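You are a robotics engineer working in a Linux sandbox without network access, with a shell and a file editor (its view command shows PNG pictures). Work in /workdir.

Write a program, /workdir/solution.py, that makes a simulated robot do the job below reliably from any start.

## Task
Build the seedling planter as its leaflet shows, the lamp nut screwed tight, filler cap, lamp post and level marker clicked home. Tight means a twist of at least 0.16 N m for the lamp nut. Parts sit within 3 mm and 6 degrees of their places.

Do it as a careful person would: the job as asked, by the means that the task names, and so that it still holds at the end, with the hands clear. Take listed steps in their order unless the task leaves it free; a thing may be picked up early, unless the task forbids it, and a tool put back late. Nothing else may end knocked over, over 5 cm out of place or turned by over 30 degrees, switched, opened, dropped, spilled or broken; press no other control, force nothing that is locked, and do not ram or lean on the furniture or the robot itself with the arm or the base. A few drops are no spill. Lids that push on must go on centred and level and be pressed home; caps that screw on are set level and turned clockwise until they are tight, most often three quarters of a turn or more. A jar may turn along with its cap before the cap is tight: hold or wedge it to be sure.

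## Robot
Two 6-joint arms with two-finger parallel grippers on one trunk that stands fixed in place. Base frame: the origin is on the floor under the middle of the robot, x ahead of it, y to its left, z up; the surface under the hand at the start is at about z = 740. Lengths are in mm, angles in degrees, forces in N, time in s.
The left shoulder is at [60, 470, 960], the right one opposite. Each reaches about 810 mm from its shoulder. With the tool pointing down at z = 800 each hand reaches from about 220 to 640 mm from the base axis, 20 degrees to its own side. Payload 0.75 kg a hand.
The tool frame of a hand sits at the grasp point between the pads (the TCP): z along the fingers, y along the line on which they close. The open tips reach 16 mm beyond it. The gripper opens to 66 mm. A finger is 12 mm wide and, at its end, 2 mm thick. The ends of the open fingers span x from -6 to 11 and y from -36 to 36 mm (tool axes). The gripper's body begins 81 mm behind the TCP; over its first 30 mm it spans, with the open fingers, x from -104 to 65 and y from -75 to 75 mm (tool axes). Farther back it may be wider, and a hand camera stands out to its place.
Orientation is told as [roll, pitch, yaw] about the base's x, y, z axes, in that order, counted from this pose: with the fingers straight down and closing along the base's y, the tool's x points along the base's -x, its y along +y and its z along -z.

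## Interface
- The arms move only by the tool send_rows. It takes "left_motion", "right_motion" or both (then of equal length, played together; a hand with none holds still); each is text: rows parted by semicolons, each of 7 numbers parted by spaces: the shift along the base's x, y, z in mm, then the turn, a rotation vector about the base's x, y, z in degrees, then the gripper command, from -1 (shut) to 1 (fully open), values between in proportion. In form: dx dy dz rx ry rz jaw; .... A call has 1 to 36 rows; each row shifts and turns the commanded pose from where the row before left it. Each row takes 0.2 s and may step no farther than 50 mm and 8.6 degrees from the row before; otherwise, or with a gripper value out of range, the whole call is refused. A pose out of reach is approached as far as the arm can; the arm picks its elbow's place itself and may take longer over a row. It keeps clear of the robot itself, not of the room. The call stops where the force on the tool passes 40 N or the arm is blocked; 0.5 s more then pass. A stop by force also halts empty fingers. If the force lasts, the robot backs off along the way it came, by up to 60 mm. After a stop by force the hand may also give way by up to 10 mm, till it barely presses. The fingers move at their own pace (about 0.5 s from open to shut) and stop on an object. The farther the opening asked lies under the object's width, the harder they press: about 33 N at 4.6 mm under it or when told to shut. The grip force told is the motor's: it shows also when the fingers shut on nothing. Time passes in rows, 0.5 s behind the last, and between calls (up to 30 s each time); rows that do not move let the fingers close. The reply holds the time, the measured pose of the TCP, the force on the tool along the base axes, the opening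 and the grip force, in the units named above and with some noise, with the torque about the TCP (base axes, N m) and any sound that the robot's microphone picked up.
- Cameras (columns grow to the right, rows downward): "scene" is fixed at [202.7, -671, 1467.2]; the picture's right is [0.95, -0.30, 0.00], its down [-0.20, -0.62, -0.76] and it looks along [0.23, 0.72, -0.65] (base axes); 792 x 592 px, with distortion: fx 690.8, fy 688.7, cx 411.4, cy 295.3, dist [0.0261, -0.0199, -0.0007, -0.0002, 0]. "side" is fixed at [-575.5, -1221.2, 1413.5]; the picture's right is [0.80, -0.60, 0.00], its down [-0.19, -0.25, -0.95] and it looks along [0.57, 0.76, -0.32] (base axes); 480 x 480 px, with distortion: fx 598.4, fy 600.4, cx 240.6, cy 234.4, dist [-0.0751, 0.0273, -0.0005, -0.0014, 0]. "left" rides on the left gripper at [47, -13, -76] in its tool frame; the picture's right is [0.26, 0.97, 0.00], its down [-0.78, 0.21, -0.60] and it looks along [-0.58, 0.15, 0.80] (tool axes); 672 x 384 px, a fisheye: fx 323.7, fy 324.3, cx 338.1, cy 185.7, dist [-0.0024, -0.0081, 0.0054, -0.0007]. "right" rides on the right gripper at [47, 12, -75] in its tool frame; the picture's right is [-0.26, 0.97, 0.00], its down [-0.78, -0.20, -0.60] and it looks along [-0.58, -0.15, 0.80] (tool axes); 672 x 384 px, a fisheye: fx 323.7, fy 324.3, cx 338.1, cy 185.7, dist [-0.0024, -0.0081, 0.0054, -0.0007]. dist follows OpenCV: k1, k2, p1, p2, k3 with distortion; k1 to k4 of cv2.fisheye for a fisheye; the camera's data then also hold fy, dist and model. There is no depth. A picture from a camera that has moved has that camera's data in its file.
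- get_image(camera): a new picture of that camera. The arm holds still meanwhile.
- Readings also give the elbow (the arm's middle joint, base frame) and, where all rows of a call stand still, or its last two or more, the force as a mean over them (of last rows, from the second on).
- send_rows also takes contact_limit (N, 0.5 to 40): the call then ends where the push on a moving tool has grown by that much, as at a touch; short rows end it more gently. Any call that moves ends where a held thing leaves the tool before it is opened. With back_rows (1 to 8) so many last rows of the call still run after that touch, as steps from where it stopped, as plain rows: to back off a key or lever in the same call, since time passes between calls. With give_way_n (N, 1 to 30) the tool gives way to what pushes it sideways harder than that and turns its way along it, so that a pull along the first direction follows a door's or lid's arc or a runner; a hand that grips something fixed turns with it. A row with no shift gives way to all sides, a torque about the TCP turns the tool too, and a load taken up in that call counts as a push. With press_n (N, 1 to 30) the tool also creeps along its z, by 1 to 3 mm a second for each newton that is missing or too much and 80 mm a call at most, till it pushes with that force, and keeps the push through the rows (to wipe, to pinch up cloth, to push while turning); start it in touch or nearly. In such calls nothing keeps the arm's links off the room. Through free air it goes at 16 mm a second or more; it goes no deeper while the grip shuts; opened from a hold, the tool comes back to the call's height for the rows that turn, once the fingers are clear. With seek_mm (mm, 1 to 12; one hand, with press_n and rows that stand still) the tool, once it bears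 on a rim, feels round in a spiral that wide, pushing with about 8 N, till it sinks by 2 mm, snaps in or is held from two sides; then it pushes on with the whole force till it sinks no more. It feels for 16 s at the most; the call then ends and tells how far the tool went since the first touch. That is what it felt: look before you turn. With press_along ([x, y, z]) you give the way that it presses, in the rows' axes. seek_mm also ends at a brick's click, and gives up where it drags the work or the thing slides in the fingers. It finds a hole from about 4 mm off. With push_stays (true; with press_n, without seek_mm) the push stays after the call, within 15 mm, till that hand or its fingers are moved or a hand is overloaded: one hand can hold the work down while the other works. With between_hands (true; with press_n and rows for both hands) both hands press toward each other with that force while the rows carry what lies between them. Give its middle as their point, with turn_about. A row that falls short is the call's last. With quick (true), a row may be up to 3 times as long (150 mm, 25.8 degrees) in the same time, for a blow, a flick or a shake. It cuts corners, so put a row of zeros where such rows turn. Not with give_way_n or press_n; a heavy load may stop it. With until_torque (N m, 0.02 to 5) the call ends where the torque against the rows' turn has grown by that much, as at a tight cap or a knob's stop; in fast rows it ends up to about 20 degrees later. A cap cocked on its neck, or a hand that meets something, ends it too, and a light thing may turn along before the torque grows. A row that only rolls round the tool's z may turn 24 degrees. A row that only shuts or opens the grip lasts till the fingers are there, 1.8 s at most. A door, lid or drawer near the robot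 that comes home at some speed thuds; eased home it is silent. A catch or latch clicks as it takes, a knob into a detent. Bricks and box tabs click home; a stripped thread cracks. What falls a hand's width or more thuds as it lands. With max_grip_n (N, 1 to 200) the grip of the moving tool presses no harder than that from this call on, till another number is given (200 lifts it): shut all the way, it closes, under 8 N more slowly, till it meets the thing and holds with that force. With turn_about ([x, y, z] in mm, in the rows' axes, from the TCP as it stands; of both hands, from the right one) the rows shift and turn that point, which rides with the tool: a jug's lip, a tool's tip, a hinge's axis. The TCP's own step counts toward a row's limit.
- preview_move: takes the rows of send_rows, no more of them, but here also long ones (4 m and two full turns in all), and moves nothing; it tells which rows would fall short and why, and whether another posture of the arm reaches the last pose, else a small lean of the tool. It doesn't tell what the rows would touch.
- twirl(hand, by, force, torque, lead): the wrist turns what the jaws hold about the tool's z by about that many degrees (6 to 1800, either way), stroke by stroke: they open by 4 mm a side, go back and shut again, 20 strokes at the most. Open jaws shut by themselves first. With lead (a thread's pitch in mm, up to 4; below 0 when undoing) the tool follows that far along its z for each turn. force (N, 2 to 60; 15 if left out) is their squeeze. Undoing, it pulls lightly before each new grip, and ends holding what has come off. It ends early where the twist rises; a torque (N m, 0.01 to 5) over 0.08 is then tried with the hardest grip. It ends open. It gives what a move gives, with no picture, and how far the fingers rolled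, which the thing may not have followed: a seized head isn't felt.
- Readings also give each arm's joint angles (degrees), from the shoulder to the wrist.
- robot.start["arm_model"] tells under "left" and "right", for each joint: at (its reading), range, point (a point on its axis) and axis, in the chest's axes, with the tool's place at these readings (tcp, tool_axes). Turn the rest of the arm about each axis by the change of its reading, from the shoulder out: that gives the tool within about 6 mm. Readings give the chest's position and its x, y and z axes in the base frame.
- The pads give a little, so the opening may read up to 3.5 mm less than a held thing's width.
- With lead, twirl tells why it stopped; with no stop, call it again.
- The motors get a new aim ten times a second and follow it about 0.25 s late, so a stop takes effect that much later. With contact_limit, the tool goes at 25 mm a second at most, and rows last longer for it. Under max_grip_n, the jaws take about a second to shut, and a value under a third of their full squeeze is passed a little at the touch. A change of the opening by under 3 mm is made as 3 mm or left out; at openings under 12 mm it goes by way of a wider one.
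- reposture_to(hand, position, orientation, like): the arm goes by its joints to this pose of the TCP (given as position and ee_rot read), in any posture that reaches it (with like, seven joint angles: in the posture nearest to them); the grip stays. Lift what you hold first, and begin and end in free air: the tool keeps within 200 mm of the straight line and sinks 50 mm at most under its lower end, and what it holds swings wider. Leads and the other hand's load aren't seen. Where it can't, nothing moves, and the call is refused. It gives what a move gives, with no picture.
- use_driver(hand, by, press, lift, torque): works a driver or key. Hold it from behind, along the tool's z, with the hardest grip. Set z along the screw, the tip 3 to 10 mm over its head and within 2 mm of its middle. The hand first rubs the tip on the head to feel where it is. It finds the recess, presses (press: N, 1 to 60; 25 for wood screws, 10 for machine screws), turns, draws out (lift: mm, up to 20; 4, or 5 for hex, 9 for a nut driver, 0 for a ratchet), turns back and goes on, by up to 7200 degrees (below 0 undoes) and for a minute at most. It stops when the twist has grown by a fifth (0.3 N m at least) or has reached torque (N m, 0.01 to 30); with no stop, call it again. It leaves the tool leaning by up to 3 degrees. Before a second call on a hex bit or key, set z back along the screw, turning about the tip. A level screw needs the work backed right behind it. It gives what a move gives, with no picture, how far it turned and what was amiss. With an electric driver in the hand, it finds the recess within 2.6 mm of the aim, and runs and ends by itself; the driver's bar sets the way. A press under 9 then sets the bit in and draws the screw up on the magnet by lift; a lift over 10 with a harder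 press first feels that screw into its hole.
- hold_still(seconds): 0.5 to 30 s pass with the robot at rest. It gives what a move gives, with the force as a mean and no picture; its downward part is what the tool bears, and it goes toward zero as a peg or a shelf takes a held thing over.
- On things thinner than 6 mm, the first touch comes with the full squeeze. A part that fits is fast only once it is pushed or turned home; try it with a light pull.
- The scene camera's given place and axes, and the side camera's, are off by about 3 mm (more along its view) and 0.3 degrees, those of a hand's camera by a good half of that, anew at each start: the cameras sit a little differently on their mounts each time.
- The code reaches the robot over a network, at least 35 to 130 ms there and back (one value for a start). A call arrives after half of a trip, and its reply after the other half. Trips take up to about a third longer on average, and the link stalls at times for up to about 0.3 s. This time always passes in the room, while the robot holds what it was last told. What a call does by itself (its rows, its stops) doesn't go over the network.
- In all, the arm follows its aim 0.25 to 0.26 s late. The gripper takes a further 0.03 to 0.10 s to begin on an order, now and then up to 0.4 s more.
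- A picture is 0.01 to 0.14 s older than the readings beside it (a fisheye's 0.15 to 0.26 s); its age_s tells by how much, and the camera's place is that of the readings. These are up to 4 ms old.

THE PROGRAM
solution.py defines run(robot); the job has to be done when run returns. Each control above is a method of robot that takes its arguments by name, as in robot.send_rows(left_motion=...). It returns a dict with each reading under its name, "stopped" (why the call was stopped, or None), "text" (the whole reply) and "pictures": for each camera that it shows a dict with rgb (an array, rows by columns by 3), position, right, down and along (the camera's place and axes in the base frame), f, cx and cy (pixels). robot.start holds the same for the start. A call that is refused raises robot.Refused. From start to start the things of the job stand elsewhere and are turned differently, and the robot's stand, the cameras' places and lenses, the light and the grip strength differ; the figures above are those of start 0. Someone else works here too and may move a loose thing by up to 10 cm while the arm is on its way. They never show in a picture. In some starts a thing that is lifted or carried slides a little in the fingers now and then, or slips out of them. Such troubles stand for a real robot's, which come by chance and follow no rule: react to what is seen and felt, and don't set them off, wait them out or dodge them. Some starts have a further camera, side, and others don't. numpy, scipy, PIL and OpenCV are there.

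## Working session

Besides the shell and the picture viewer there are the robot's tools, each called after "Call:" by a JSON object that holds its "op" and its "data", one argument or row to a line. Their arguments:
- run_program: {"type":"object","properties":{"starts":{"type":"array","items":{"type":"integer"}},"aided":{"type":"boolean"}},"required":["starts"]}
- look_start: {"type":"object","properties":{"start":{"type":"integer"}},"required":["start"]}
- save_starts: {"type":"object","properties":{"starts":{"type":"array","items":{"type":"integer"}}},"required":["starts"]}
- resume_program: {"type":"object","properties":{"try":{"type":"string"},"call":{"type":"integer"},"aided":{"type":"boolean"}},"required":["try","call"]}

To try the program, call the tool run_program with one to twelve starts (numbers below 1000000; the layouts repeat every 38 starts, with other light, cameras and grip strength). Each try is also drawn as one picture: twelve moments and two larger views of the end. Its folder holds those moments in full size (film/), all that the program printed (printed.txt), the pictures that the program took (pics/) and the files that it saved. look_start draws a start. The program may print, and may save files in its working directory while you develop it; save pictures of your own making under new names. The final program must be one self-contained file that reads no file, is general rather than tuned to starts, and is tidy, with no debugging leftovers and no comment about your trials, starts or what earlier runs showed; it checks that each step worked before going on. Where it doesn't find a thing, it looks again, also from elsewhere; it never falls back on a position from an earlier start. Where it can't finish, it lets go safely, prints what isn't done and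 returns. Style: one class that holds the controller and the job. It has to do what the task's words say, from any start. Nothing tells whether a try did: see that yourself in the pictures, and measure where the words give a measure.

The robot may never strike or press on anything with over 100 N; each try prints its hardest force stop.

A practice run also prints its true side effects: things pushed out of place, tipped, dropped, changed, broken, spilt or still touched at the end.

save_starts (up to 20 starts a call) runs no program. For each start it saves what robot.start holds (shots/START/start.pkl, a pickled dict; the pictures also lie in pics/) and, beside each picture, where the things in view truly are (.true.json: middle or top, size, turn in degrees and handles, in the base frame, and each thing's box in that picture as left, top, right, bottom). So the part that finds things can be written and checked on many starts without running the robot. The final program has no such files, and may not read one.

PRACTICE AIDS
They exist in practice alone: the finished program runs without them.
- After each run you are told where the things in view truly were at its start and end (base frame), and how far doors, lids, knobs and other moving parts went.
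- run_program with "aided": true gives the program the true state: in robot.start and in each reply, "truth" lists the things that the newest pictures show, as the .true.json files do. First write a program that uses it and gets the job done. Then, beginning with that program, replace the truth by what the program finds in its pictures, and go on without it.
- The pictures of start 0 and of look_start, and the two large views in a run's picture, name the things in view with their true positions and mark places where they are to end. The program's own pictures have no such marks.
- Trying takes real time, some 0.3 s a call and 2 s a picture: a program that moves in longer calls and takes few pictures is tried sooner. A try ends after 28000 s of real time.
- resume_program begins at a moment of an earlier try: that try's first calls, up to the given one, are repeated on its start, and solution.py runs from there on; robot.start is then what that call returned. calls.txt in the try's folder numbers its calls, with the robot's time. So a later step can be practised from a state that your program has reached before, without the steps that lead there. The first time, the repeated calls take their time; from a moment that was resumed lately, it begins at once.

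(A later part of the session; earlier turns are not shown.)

```bash
cd /workdir && ls runs | tail -12 && wc -l src/*.py
```

```text
034_start41
034_start58
034_start66
034_start68
035_start38
035_start49
035_start53
035_start55
035_start56
035_start61
035_start62
035_start69
  248 src/1_geo.py
  280 src/2_eye.py
  245 src/3_models.py
  409 src/4_class.py
  171 src/5_plan.py
  469 src/6_job.py
 1822 total
```

```bash
cd /workdir && cat runs/035_start55/printed.txt | cut -c1-220 | head -150
```

```text
#0 CHECKPOINT survey  t=0 real 0
#2  look l  +deck(511,278)[0.99/0.84/334] +pump(375,61)[0.95/0.72/102] +pot(393,434)[1.00/0.89/82] +plug(318,361)[0.67/0.84/90] +float(425,126)[0.87/0.98/98] +cap(426,56)[0.91/0.94/53]
#4  look r  +head(538,-308)[0.76/0.88/195] +post(689,-296)[0.89/0.43/192] +pot(488,-277)[0.75/0.70/65] +dome(356,-299)[0.43/0.49/74] +marker(487,-131)[0.73/0.97/48]
#5    drive l 12 mv [ 39.7 -35.9  48.1   1.1 -11.   40.4] err [-0.11 -0.   -0.05  0.12  0.04  0.04] tcp [ 0.1 -0.1  0.3] 
#6    drive r 15 mv [ -6.3  27.3 -27.9  13.2  -8.1  74.5] err [-0.09 -0.03  0.3   0.47 -0.45 -0.16] tcp [-0.   1.  -0.8] 
#7  look r  +dome(585,-397)[0.49/0.53/74]
#8    drive r 15 mv [  9.2  -7.6  10.9 -25.   -3.1 -70.1] err [ 0.08  0.02  0.86 -0.47 -0.6   0.32] tcp [ 0.2 -1.1 -4.5] 
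#9  look r  +trough(530,47)[0.86/0.95/201] +dome(762,-247)[0.47/0.70/74] +dome(482,-406)[0.45/0.54/74]
#10    drive r 13 mv [-30.3   3.5  -4.7  27.9  11.2  29.1] err [ 0.    0.23 -0.54  0.05  0.59 -0.07] tcp [-0.3  0.   0.8] 
#11  look r  LOST pot(487,-276)[0.24/0.27/62] LOST dome(356,-304)[0.18/0.21/55] +nut(486,-275)[1.00/0.77/58]
#12    drive r 9 mv [  6.1   0.7  -3.4 -29.2  -4.  -14.9] err [-0.05  0.02  0.02  0.3  -0.15 -0.14] tcp [ 0.1  0.6 -0.5] 
#13  look r 
#14    drive r 9 mv [-14.1 -28.6  48.4  22.7  -2.4 -35.1] err [-0.04 -0.28 -0.23  0.18  0.19  0.03] tcp [0.3 0.5 3. ] 
#15  look r  +dome(356,-301)[0.54/0.64/72]
#16    drive r 8 mv [ -5.2 -33.1  31.9  -8.8 -10.9 -23.7] err [ 0.08 -0.22 -0.15 -0.18  0.27  0.09] tcp [-0.3 -0.4  1.7] 
#17    drive l 14 mv [-28.7  61.7 -76.8 -15.   17.8 -69.6] err [ 0.17 -0.07  0.4  -0.19 -0.25 -0.04] tcp [ 0.3  0.9 -1.3] 
#18  look l  +pot(508,391)[1.00/0.79/82] +pot(569,393)[1.00/0.73/83] +plug(531,507)[0.82/0.89/72]
#19    drive l 11 mv [-11.9 -11.4  16.9  27.1 -17.1  26.9] err [-0.2   0.46  0.28  0.01 -0.21 -0.42] tcp [-1.5 -1.1 -5.6] 
#20  look l  +plug(462,503)[0.71/0.89/90]
#21    drive l 11 mv [ 34.6   7.4 -11.3 -24.8  20.6  -3.8] err [-0.02 -0.22  0.48 -0.01 -0.45 -0.  ] tcp [-0.2 -0.1 -0.6] 
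#22  look l  +pot(701,396)[1.00/0.89/80] +plug(792,347)[0.66/0.76/59]
#23    drive l 8 mv [ -2.   -7.9  10.8  25.9 -18.2  -3.4] err [-0.07  0.21 -0.49 -0.17  0.27 -0.05] tcp [ 0.6 -1.4  0.7] 
#24  look l 
#25    drive l 9 mv [ 21.2 -19.8  32.4 -22.2   6.7  24.8] err [-0.05 -0.27  0.2   0.03  0.13 -0.25] tcp [-1.5 -0.2  0.9] 
#26  look l 
#26 CHECKPOINT find_all  t=45 real 79
#27    drive l 13 mv [-49.1  14.5 -19.7  16.7 -20.    7.1] err [ 0.14  0.57 -0.57  0.17  0.04  0.16] tcp [ 2.9 -0.5 -1.6] 
#28 CHECKPOINT fetch_trough  t=49 real 85
#28 PICK pump (374.8,59.4,739.9 y104.0 l0.1) left cost 0.0 tilt 0 [-52.  48. -17.   1.  62. -66.]
#29    drive l 9 mv [ -4.7  19.4  -7.2  -7.6   0.8 -36.4] err [-0.14 -0.28  0.08 -0.15  0.22 -0.13] tcp [-1.7 -0.7  2.1] 
#30  look l pump[1.00/0.82/96] d=[ 0.5 -0.3  0.  -0.  -0.   0. ]
#31    drive l 4 mv [ 0.2  2.7  1.1  0.2 -3.8  0.1] err [-0.03  0.06 -0.22  0.26  0.32  0.13] tcp [0.4 0.3 0.5] 
#32    drive l 4 mv [ 0.   1.9  0.5 -0.3 -2.5 -0.1] err [-0.02  0.07 -0.24  0.22  0.25 -0.18] tcp [0.7 0.  0.5] 
#33    drive l 1 mv [ 0.   0.3  0.3 -0.2 -0.6  0.2] err [-0.01 -0.   -0.11 -0.17  0.12  0.11] tcp [-0.3 -0.6  0.5] 
#34  grip 0 gap 33.1 F 22.3
#35    drive l 3 mv [-0.  -2.3 -0.3  0.   2.6 -0. ] err [ 0.08  0.63 -0.55 -0.08  0.27  0.36] tcp [ 0.6 -0.1 -3.1] C F[0.8, -0.9, -8.0] gap 33.1
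#36  look l pump[1.00/0.79/80] d=[ 0.4  0.6  2.  -1.  -0.6  0.4]
#36 SET DOWN pump (262.0,140.0,740.0 y104.0 l0.0)
#37    drive l 9 mv [ -5.1 -20.3  39.4  -1.7 -19.8  -3.6] err [ 0.06  0.35 -0.05 -0.11  0.21  0.23] tcp [-0.7  1.2 -2.1] 
#38  look l pump[] d=[ 0.4 -0.2 -0.1 -0.1 -0.1  0. ]
#39    drive l 4 mv [-0.   2.7  0.2 -0.2 -3.5  0.1] err [ 0.04 -0.35 -0.21 -0.32  0.61  0.31] tcp [-0.1 -0.8  3.1] C F[-0.8, 1.4, 13.0] gap 33.1
#40  grip 51 gap 51.1 F 0.0
#41    drive l 5 mv [ 0.1 -6.1 -0.8  0.5  7.  -0.4] err [ 0.28 -0.04 -0.18 -0.07  0.13  0.32] tcp [1.9 0.1 0.9] C F[-1.5, 3.6, -8.2] gap 51.1
#41 PICK float (425.7,124.5,740.0 y-0.0 l0.0) left cost 0.0 tilt 0 [-44.  43. -12.   1.  61. 106.]
#42    drive l 27 mv [ 12.8  16.  -33.6   2.1  17.9 174.9] err [-0.1  -0.18 -0.04  0.11 -0.07  0.05] tcp [ 0.2 -1.   1.7] 
#43  look l float[0.81/0.39/89] d=[-0.1  0.1  0.1  0.   0.   0. ]
#44    drive l 4 mv [ 0.2  2.7  1.3 -0.1 -3.7  0.1] err [-0.1  -0.26  0.43  0.12 -0.5  -0.08] tcp [-0.4 -0.3  0.3] 
#45    drive l 4 mv [ 0.1  2.2  0.  -0.1 -1.9  0.1] err [-0.04 -0.15  0.29  0.15 -0.48 -0.08] tcp [ 0.3 -0.1 -0.1] 
#46    drive l 1 mv [ 0.   0.5 -0.2 -0.2  0.1  0.1] err [-0.02  0.16 -0.17  0.06  0.13 -0.11] tcp [ 0.1 -0.1 -0.6] 
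#47  grip 0 gap 6.8 F 22.0
#48    drive l 3 mv [-0.  -2.2 -0.5 -0.   2.7  0. ] err [ 0.02  0.08 -0.14 -0.07  0.28  0.2 ] tcp [-0.2  0.2 -0. ] C F[-3.0, 1.8, -6.1] gap 6.8
#49  look l float[0.98/0.20/41] d=[-0.1 -0.   1.  -0.1  0.3 -0. ]
#49 SET DOWN float (322.0,180.0,740.0 y-0.0 l0.0)
#50    drive l 8 mv [ -4.8 -17.1  32.8   0.6 -16.1  -5.5] err [-0.   -0.02  0.38  0.1  -0.17 -0.04] tcp [-1.2  1.7 -1.2] 
#51  look l float[] d=[-0.2  0.6 -0.3  0.  -0.  -0.1]
#52    drive l 4 mv [-0.   3.  -0.1 -0.1 -3.  -0.1] err [ 0.01 -0.33 -0.04  0.   -0.03  0.07] tcp [ 1.  -1.   2.4] C F[-6.2, 8.8, 8.7] gap 6.8
#53  grip 25 gap 24.7 F 0.0
#54    drive l 5 mv [-0.  -5.8 -1.2 -0.1  7.1  0.1] err [-0.21 -0.01 -0.16  0.07 -0.19 -0.35] tcp [ 0.3 -2.2  0.7] C F[-0.7, 1.6, -8.7] gap 24.7
#54 PICK cap (425.6,54.0,739.9 y-0.0 l0.0) left cost 0.2 tilt 0 [-49.  55. -31.   1.  68. 146.]
#55    drive l 12 mv [ -0.2  29.9 -50.9  -0.4  21.7  45.1] err [-0.19  0.15 -0.98 -0.26  0.64 -0.01] tcp [-0.4 -3.6  3.4] 
#56  look l cap[1.00/0.62/16] d=[-0.9  0.2  0.1 -0.   0.   0. ]
#57    drive l 4 mv [ 0.2  2.1  2.1  0.2 -4.   0.1] err [ 0.05 -0.18 -0.02  0.27  0.02  0.09] tcp [1.4 0.5 1.8] 
#58    drive l 4 mv [-0.1  2.   0.2 -0.3 -2.1 -0.1] err [ 0.08 -0.04  0.2   0.19 -0.38 -0.31] tcp [ 1.3  0.6 -0.5] 
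#59    drive l 1 mv [-0.1  0.4 -0.2 -0.2  0.1  0.3] err [ 0.01 -0.16  0.28  0.16 -0.12 -0.17] tcp [0.1 0.8 0.3] 
#60  grip 0 gap 31.5 F 22.2
#61    drive l 3 mv [-0.  -2.2 -0.2 -0.   2.4  0. ] err [-0.08 -0.03 -0.15 -0.06 -0.32 -0.13] tcp [ 0.6 -2.2  1. ] C F[8.5, -9.4, -6.7] gap 31.6
#62  look l cap[1.00/0.29/14] d=[-0.2  0.1  1.1 -0.1 -0.2 -0. ]
#62 SET DOWN cap (262.0,220.0,740.0 y15.0 l0.0)
#63    drive l 15 mv [ -2.4 -34.5  68.1  -0.1 -33.  -17.6] err [-0.08  0.49  0.18 -0.23 -0.12 -0.06] tcp [-2.3  1.4 -3.2] 
#64  look l cap[1.00/0.68/37] d=[ 0.3  0.2  0.5  0.2  0.1 -0.1]
#65    drive l 4 mv [ 0.   3.3  0.1  0.3 -4.2 -0.1] err [-0.01 -0.32 -0.06 -0.16  0.53  0.27] tcp [-0.4  0.   1.9] C F[-4.5, 0.5, 10.7] gap 31.9
#66  grip 50 gap 49.8 F 0.1
#67    drive l 5 mv [ 0.  -7.6 -0.6  0.1  8.2 -0. ] err [-0.08 -0.18 -0.4   0.28  0.04 -0.3 ] tcp [ 2.2 -2.5  2.3] C F[-0.9, 0.8, -8.8] gap 49.8
#67 PICK marker (485.0,-132.1,740.4 y-0.0 l0.0) right cost 0.0 tilt 0 [ 38.  52. -25.   1.  64. 128.]
#68    drive l 28 mv [  39.4  -35.4   -0.6   -0.1   36.6 -140.5] err [-0.29 -0.49 -0.29  0.06  0.    0.13] tcp [ 0.9 -1.2  3.4] 
#69    drive r 16 mv [ 27.   70.8 -62.3   0.1  -7.7 116.8] err [ 0.08  0.16 -0.39  0.09  0.19 -0.07] tcp [0.2 1.4 0.4] 
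#70  look r marker[0.96/0.69/48] d=[ 0.3 -0.1  0.   0.  -0.   0. ] LOST dome(355,-301)[0.23/0.13/48]
#71    drive r 4 mv [-0.1  2.5  0.9 -0.  -3.4 -0.2] err [-0.16 -0.03  0.16  0.08  0.31 -0.2 ] tcp [-0.7 -2.1 -0.5] 
#72    drive r 4 mv [ 0.2  2.  -0.  -0.1 -2.4  0.2] err [-0.02 -0.03  0.1  -0.02  0.07  0.04] tcp [-0.4 -0.6 -0.2] 
#73    drive r 1 mv [ 0.   0.3 -0.1  0.  -0.4 -0. ] err [ 0.02 -0.02  0.1  -0.04 -0.3  -0.12] tcp [ 0.4  0.4 -0.3] 
#74  grip 0 gap 15.0 F 21.8
#75    drive r 3 mv [-0.  -2.2 -0.2  0.   2.4 -0. ] err [ 0.03  0.3  -0.38 -0.15  0.42 -0.05] tcp [-0.1 -0.3 -1.1] C F[1.3, 0.5, -7.1] gap 15.0
#76  look r marker[0.86/0.45/22] d=[ 0.3 -0.   0.1 -0.6 -0.3 -0. ]
#76 SET DOWN marker (262.0,-140.0,740.0 y-0.0 l0.0)
#77    drive r 12 mv [ 19.7 -25.   49.4   0.9 -25.   19.2] err [ 0.02  0.52 -0.56 -0.23  0.53  0.14] tcp [ 0.7  0.3 -1.5] 
#78  look r marker[1.00/0.80/22] d=[-0.5  0.3 -0.6 -0.3 -0.1  0. ]
#79    drive r 4 mv [-0.2  2.5  0.9  0.6 -4.  -0.7] err [ 0.08 -0.15 -0.12  0.23  0.11 -0.22] tcp [-0.3  1.5  1.4] C F[2.5, 4.3, 13.6] gap 15.0
#80  grip 33 gap 33.0 F 0.1
#81    drive r 5 mv [-0.1 -6.5 -0.5 -0.3  7.1  0.2] err [ 0.09 -0.17  0.12 -0.01  0.09  0.3 ] tcp [-0.9 -0.3  0.7] C F[-0.5, 0.3, -8.1] gap 33.0
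#81 PICK trough (529.5,46.4,740.3 y89.8 l0.1) left cost 0.0 tilt 0 [-31.  52. -33.   1.  73. 150.]
#82    drive r 16 mv [ -46.3  -43.7   12.7   -1.    31.8 -135.6] err [ 0.09 -0.69  0.11 -0.24 -0.15 -0.04] tcp [-0.3 -0.5  2.2] 
#83    drive l 27 mv [-18.6  70.6 -70.6  -0.1   1.3 161.7] err [ 0.09 -0.22  0.39  0.12 -0.18 -0.37] tcp [0.  1.5 0.1] 
#84  look l trough[0.60/0.62/186] d=[ 0.  -0.3 -0.  -0.   0.  -0. ]
#85    drive l 4 mv [ 0.   2.3  1.2 -0.2 -3.4  0.6] err [-0.06  0.17 -0.48  0.22  0.43 -0.2 ] tcp [ 0.5 -0.1  0.8] 
#86    drive l 4 mv [ 0.1  1.3  1.3 -0.2 -2.8  0.2] err [-0.06 -0.11  0.06  0.17 -0.1  -0.04] tcp [ 0.3 -0.2  0.8] 
#87    drive l 1 mv [ 0.1  0.4  0.  -0.2 -0.3  0. ] err [-0.04 -0.13  0.2   0.18 -0.22 -0.03] tcp [0.2 0.2 0.3] 
#88  grip 0 gap 5.9 F 21.6
#89    drive l 18 mv [ -36.2  -14.4   27.9    0.   -13.4 -106.7] err [ 1.41  0.01  0.26  0.94 -0.53  1.55] tcp [13.3  5.7 -1.1] C F[4.4, 13.7, 3.6] gap 6.0
#90    drive l 1 mv [-2.8 -0.  -0.5 -1.9  1.1 -3.1] err [ 1.38  0.43 -0.3   1.31 -0.23  0.35] tcp [14.8  4.5 -2.2] C F[3.4, 13.4, 1.4] gap 6.0
#91  grip 30 gap 29.9 F 0.1
#92    drive l 5 mv [-0.  -4.3 -1.8 -0.   6.1  0. ] err [-0.01  0.54 -0.22  0.03  0.05 -0.03] tcp [-0.   0.  -3.5] C F[-0.2, 2.9, -7.7] gap 29.9
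#93    drive l 8 mv [18.  -5.7  0.3 -9.6 -7.7 -6.5] err [ 0.01  0.42 -0.02 -0.08 -0.04  0.03] tcp [-0.3  0.1 -3.6] 
#94  look l !trough[0.38/0.30/240] d=[0. 0. 0. 0. 0. 0.] LOST trough(383,-26)[0.38/0.30/240]
#95    drive l 12 mv [-11.2   9.2 -30.4   9.3  33.5 -75.6] err [ 0.04  0.41 -0.52  0.08  0.32  0.09] tcp [ 0.9 -0.2 -1. ] 
#96  look l trough[0.99/0.91/265] d=[  0.5   0.   -0.1   0.   -0.  179.8] +trough(382,-26)[0.99/0.91/265]
#96 PICK pump (262.5,139.7,740.1 y103.3 l0.1) left cost 0.0 tilt 0 [-58.  28.  21.   1.  43. -71.]
#97    drive l 9 mv [  2.2 -17.2  58.4   0.  -41.5 -31.1] err [-0.06  0.62 -0.66  0.14  0.48 -0.27] tcp [ 0.7 -1.2 -1.6] 
#98  look l pump[0.99/0.82/97] d=[-0.3  0.8 -0.1 -0.  -0.  -0.1]
#99    drive l 4 mv [-0.1  3.1  1.3  0.  -4.8 -0. ] err [-0.    0.44 -0.47 -0.08  0.43 -0.1 ] tcp [ 0.2 -0.6 -1.2] 
#100    drive l 4 mv [ 0.   2.2  0.7  0.1 -3.3  0.1] err [-0.01  0.07 -0.12  0.03  0.22  0.06] tcp [-0.1  0.1 -0.1] 
#101  grip 0 gap 33.1 F 21.9
#102    drive l 3 mv [ 0.  -3.1 -0.3 -0.   3.3  0. ] err [-0.    0.2  -0.07 -0.   -0.06  0.24] tcp [ 0.  -0.1 -1.1] C F[0.0, 1.3, -9.8] gap 33.1
#103  look l pump[0.96/0.82/80] d=[-0.1  0.4 -0.7 -1.5 -0.7  0.2]
#103 SET DOWN pump (262.0,300.0,740.0 y103.3 l0.0)
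#104    drive l 9 mv [ 19.9 -15.2  27.2  -2.8 -11.8  21.9] err [ 0.29  0.36 -0.18  0.03  0.27  0.19] tcp [ 0.4  1.4 -1.1] 
#105  look l pump[] d=[-0.  -0.1 -0.7  0.  -0.1  0.1]
#106    drive l 4 mv [-0.3  3.8  0.5 -0.5 -4.8  0.4] err [-0.12 -0.59 -0.22  0.36  0.89 -0.45] tcp [ 0.5 -0.4  3.3] C F[0.4, 1.1, 25.7] gap 33.1
#107  grip 51 gap 51.1 F 0.1
#108    drive l 5 mv [ 0.2 -8.8 -1.1  1.   9.8 -0.9] err [ 0.15  0.19 -0.27 -0.18  0.07  0.19] tcp [ 1.3 -0.6 -0. ] C F[-2.0, 1.4, -9.5] gap 51.1
#108 PICK float (323.2,178.9,740.0 y-0.1 l0.1) left cost 0.1 tilt 0 [-48.  27.  19.   1.  46. -32.]
#109    drive l 10 mv [ -9.6  14.8 -29.4   2.6  14.1  16.5] err [ 0.09 -0.25  0.31 -0.07  0.01  0.34] tcp [-0.8  1.5  0.4] 
#110  look l float[0.93/0.86/92] d=[-0.3 -0.   0.  -0.   0.   0. ]
#111    drive l 4 mv [-0.1  3.7  0.7  0.1 -4.4 -0.3] err [ 0.04  0.1  -0.19 -0.05 -0.01  0.18] tcp [ 0.8 -0.7  0. ] 
#112    drive l 4 mv [-0.   2.4  0.6  0.1 -2.9 -0.2] err [ 0.02 -0.01  0.2  -0.   -0.29  0.08] tcp [-0.2  0.4 -0.7] 
#113  grip 0 gap 6.8 F 22.1
#114    drive l 3 mv [ 0.  -2.9 -0.5 -0.   3.4  0. ] err [-0.03  0.27 -0.23 -0.06  0.32 -0.13] tcp [-0.4 -0.1 -0.9] C F[-1.7, 2.7, -8.0] gap 6.8
#115  look l float[0.93/0.77/42] d=[ 0.2 -0.2  1.2 -0.3 -1.2 -0. ]
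#115 SET DOWN float (262.0,400.0,740.0 y-0.1 l0.0)
#116    drive l 13 mv [ 28.3 -23.1  38.4  -0.2 -14.6  28.6] err [-0.03  0.53 -0.19  0.16 -0.23 -0.47] tcp [ 0.9 -0.1 -1.5] 
#117  look l float[] d=[-0.4  0.6 -0.2  0.1  0.1 -0. ]
#118    drive l 4 mv [ 0.   4.4  0.8 -0.4 -5.5  0.6] err [-0.26 -0.36  0.15  0.15  0.35 -0.52] tcp [-1.5 -0.2  1.1] C F[-0.5, 1.1, 22.3] gap 6.8
#119  grip 25 gap 24.7 F 0.0
#120    drive l 5 mv [  0.  -10.   -1.9   0.1  11.7  -0.1] err [-0.05 -0.04  0.18 -0.04 -0.17 -0.38] tcp [-0.7 -0.  -0.4] C F[-1.0, 1.6, -10.5] gap 24.7
#120 PICK cap (260.8,219.7,740.0 y14.9 l0.0) left cost 0.1 tilt 10 [-47.  26.  29.  -7.  45. -26.]
#121    drive l 11 mv [-27.4  22.9 -28.6  -5.7  11.9 -23.1] err [-0.05 -0.28  0.14  0.04  0.42 -0.2 ] tcp [-1.4  1.1  1.4] 
#122  look l cap[1.00/0.97/58] d=[ 0.  -0.2 -0.  -0.  -0.  -0. ]
#123    drive l 4 mv [-0.1  4.1  1.  -0.8 -4.7  0.9] err [ 0.02  0.04 -0.05  0.01 -0.07 -0.08] tcp [ 0.4 -0.2 -0.1] 
#124    drive l 4 mv [-0.2  2.7  0.5 -0.7 -2.8  0.7] err [ 0.06  0.22  0.09  0.11 -0.12  0.07] tcp [-0.2  1.2 -1.5] 
#125    drive l 1 mv [-0.1  0.2 -0.  -0.2 -0.3  0. ] err [-0.01  0.2  -0.32  0.06  0.21 -0.  ] tcp [ 0.8 -0.7 -0.2] 
#126    drive l 1 mv [ 0.  -0.2  0.3 -0.1 -0.2  0. ] err [ 0.01  0.03 -0.13 -0.25  0.18  0.24] tcp [-0.2 -0.6  0.3] 
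#127  grip 0 gap 32.0 F 21.9
#128    drive l 3 mv [ 0.  -3.5 -0.1  0.5  3.5 -0.7] err [-0.21  0.02  0.05  0.07 -0.1  -0.49] tcp [-0.8 -0.5 -0.3] C F[0.1, 0.4, -7.9] gap 32.0
#129  look l cap[0.97/0.91/38] d=[ 0.3 -0.2  0.4 -0.4 -0.2 -0. ]
#129 SET DOWN cap (262.0,480.0,740.0 y14.9 l0.0)
#130    drive l 15 mv [ 46.5 -12.4  24.3  12.  -10.3  37.5] err [ 0.1  -0.03  0.53  0.17 -0.63 -0.22] tcp [-2.   0.6 -1.2] 
#131  look l cap[] d=[-0.1  0.5 -0.1  0.1  0.1  0.1]
#132    drive l 4 mv [-0.2  4.9 -0.4  0.4 -4.5 -0.5] err [-0.02 -0.33  0.02 -0.15  0.6  -0.15] tcp [-1.1 -0.1  1.6] C F[-10.4, 1.8, 15.0] gap 32.0
#133  grip 50 gap 50.1 F 0.0
#134    drive l 5 mv [-0.3 -9.3 -1.6 -1.4 10.   1.3] err [-0.42 -0.21 -0.24 -0.04  0.25 -0.04] tcp [ 1.6 -1.6  1.5] C F[2.0, -1.6, -9.6] gap 50.1
#134 PICK trough (382.3,-25.8,739.9 y-19.0 l0.0) right cost 0.2 tilt 10 [ 39.  56. -39.   7.  66. -34.]
```

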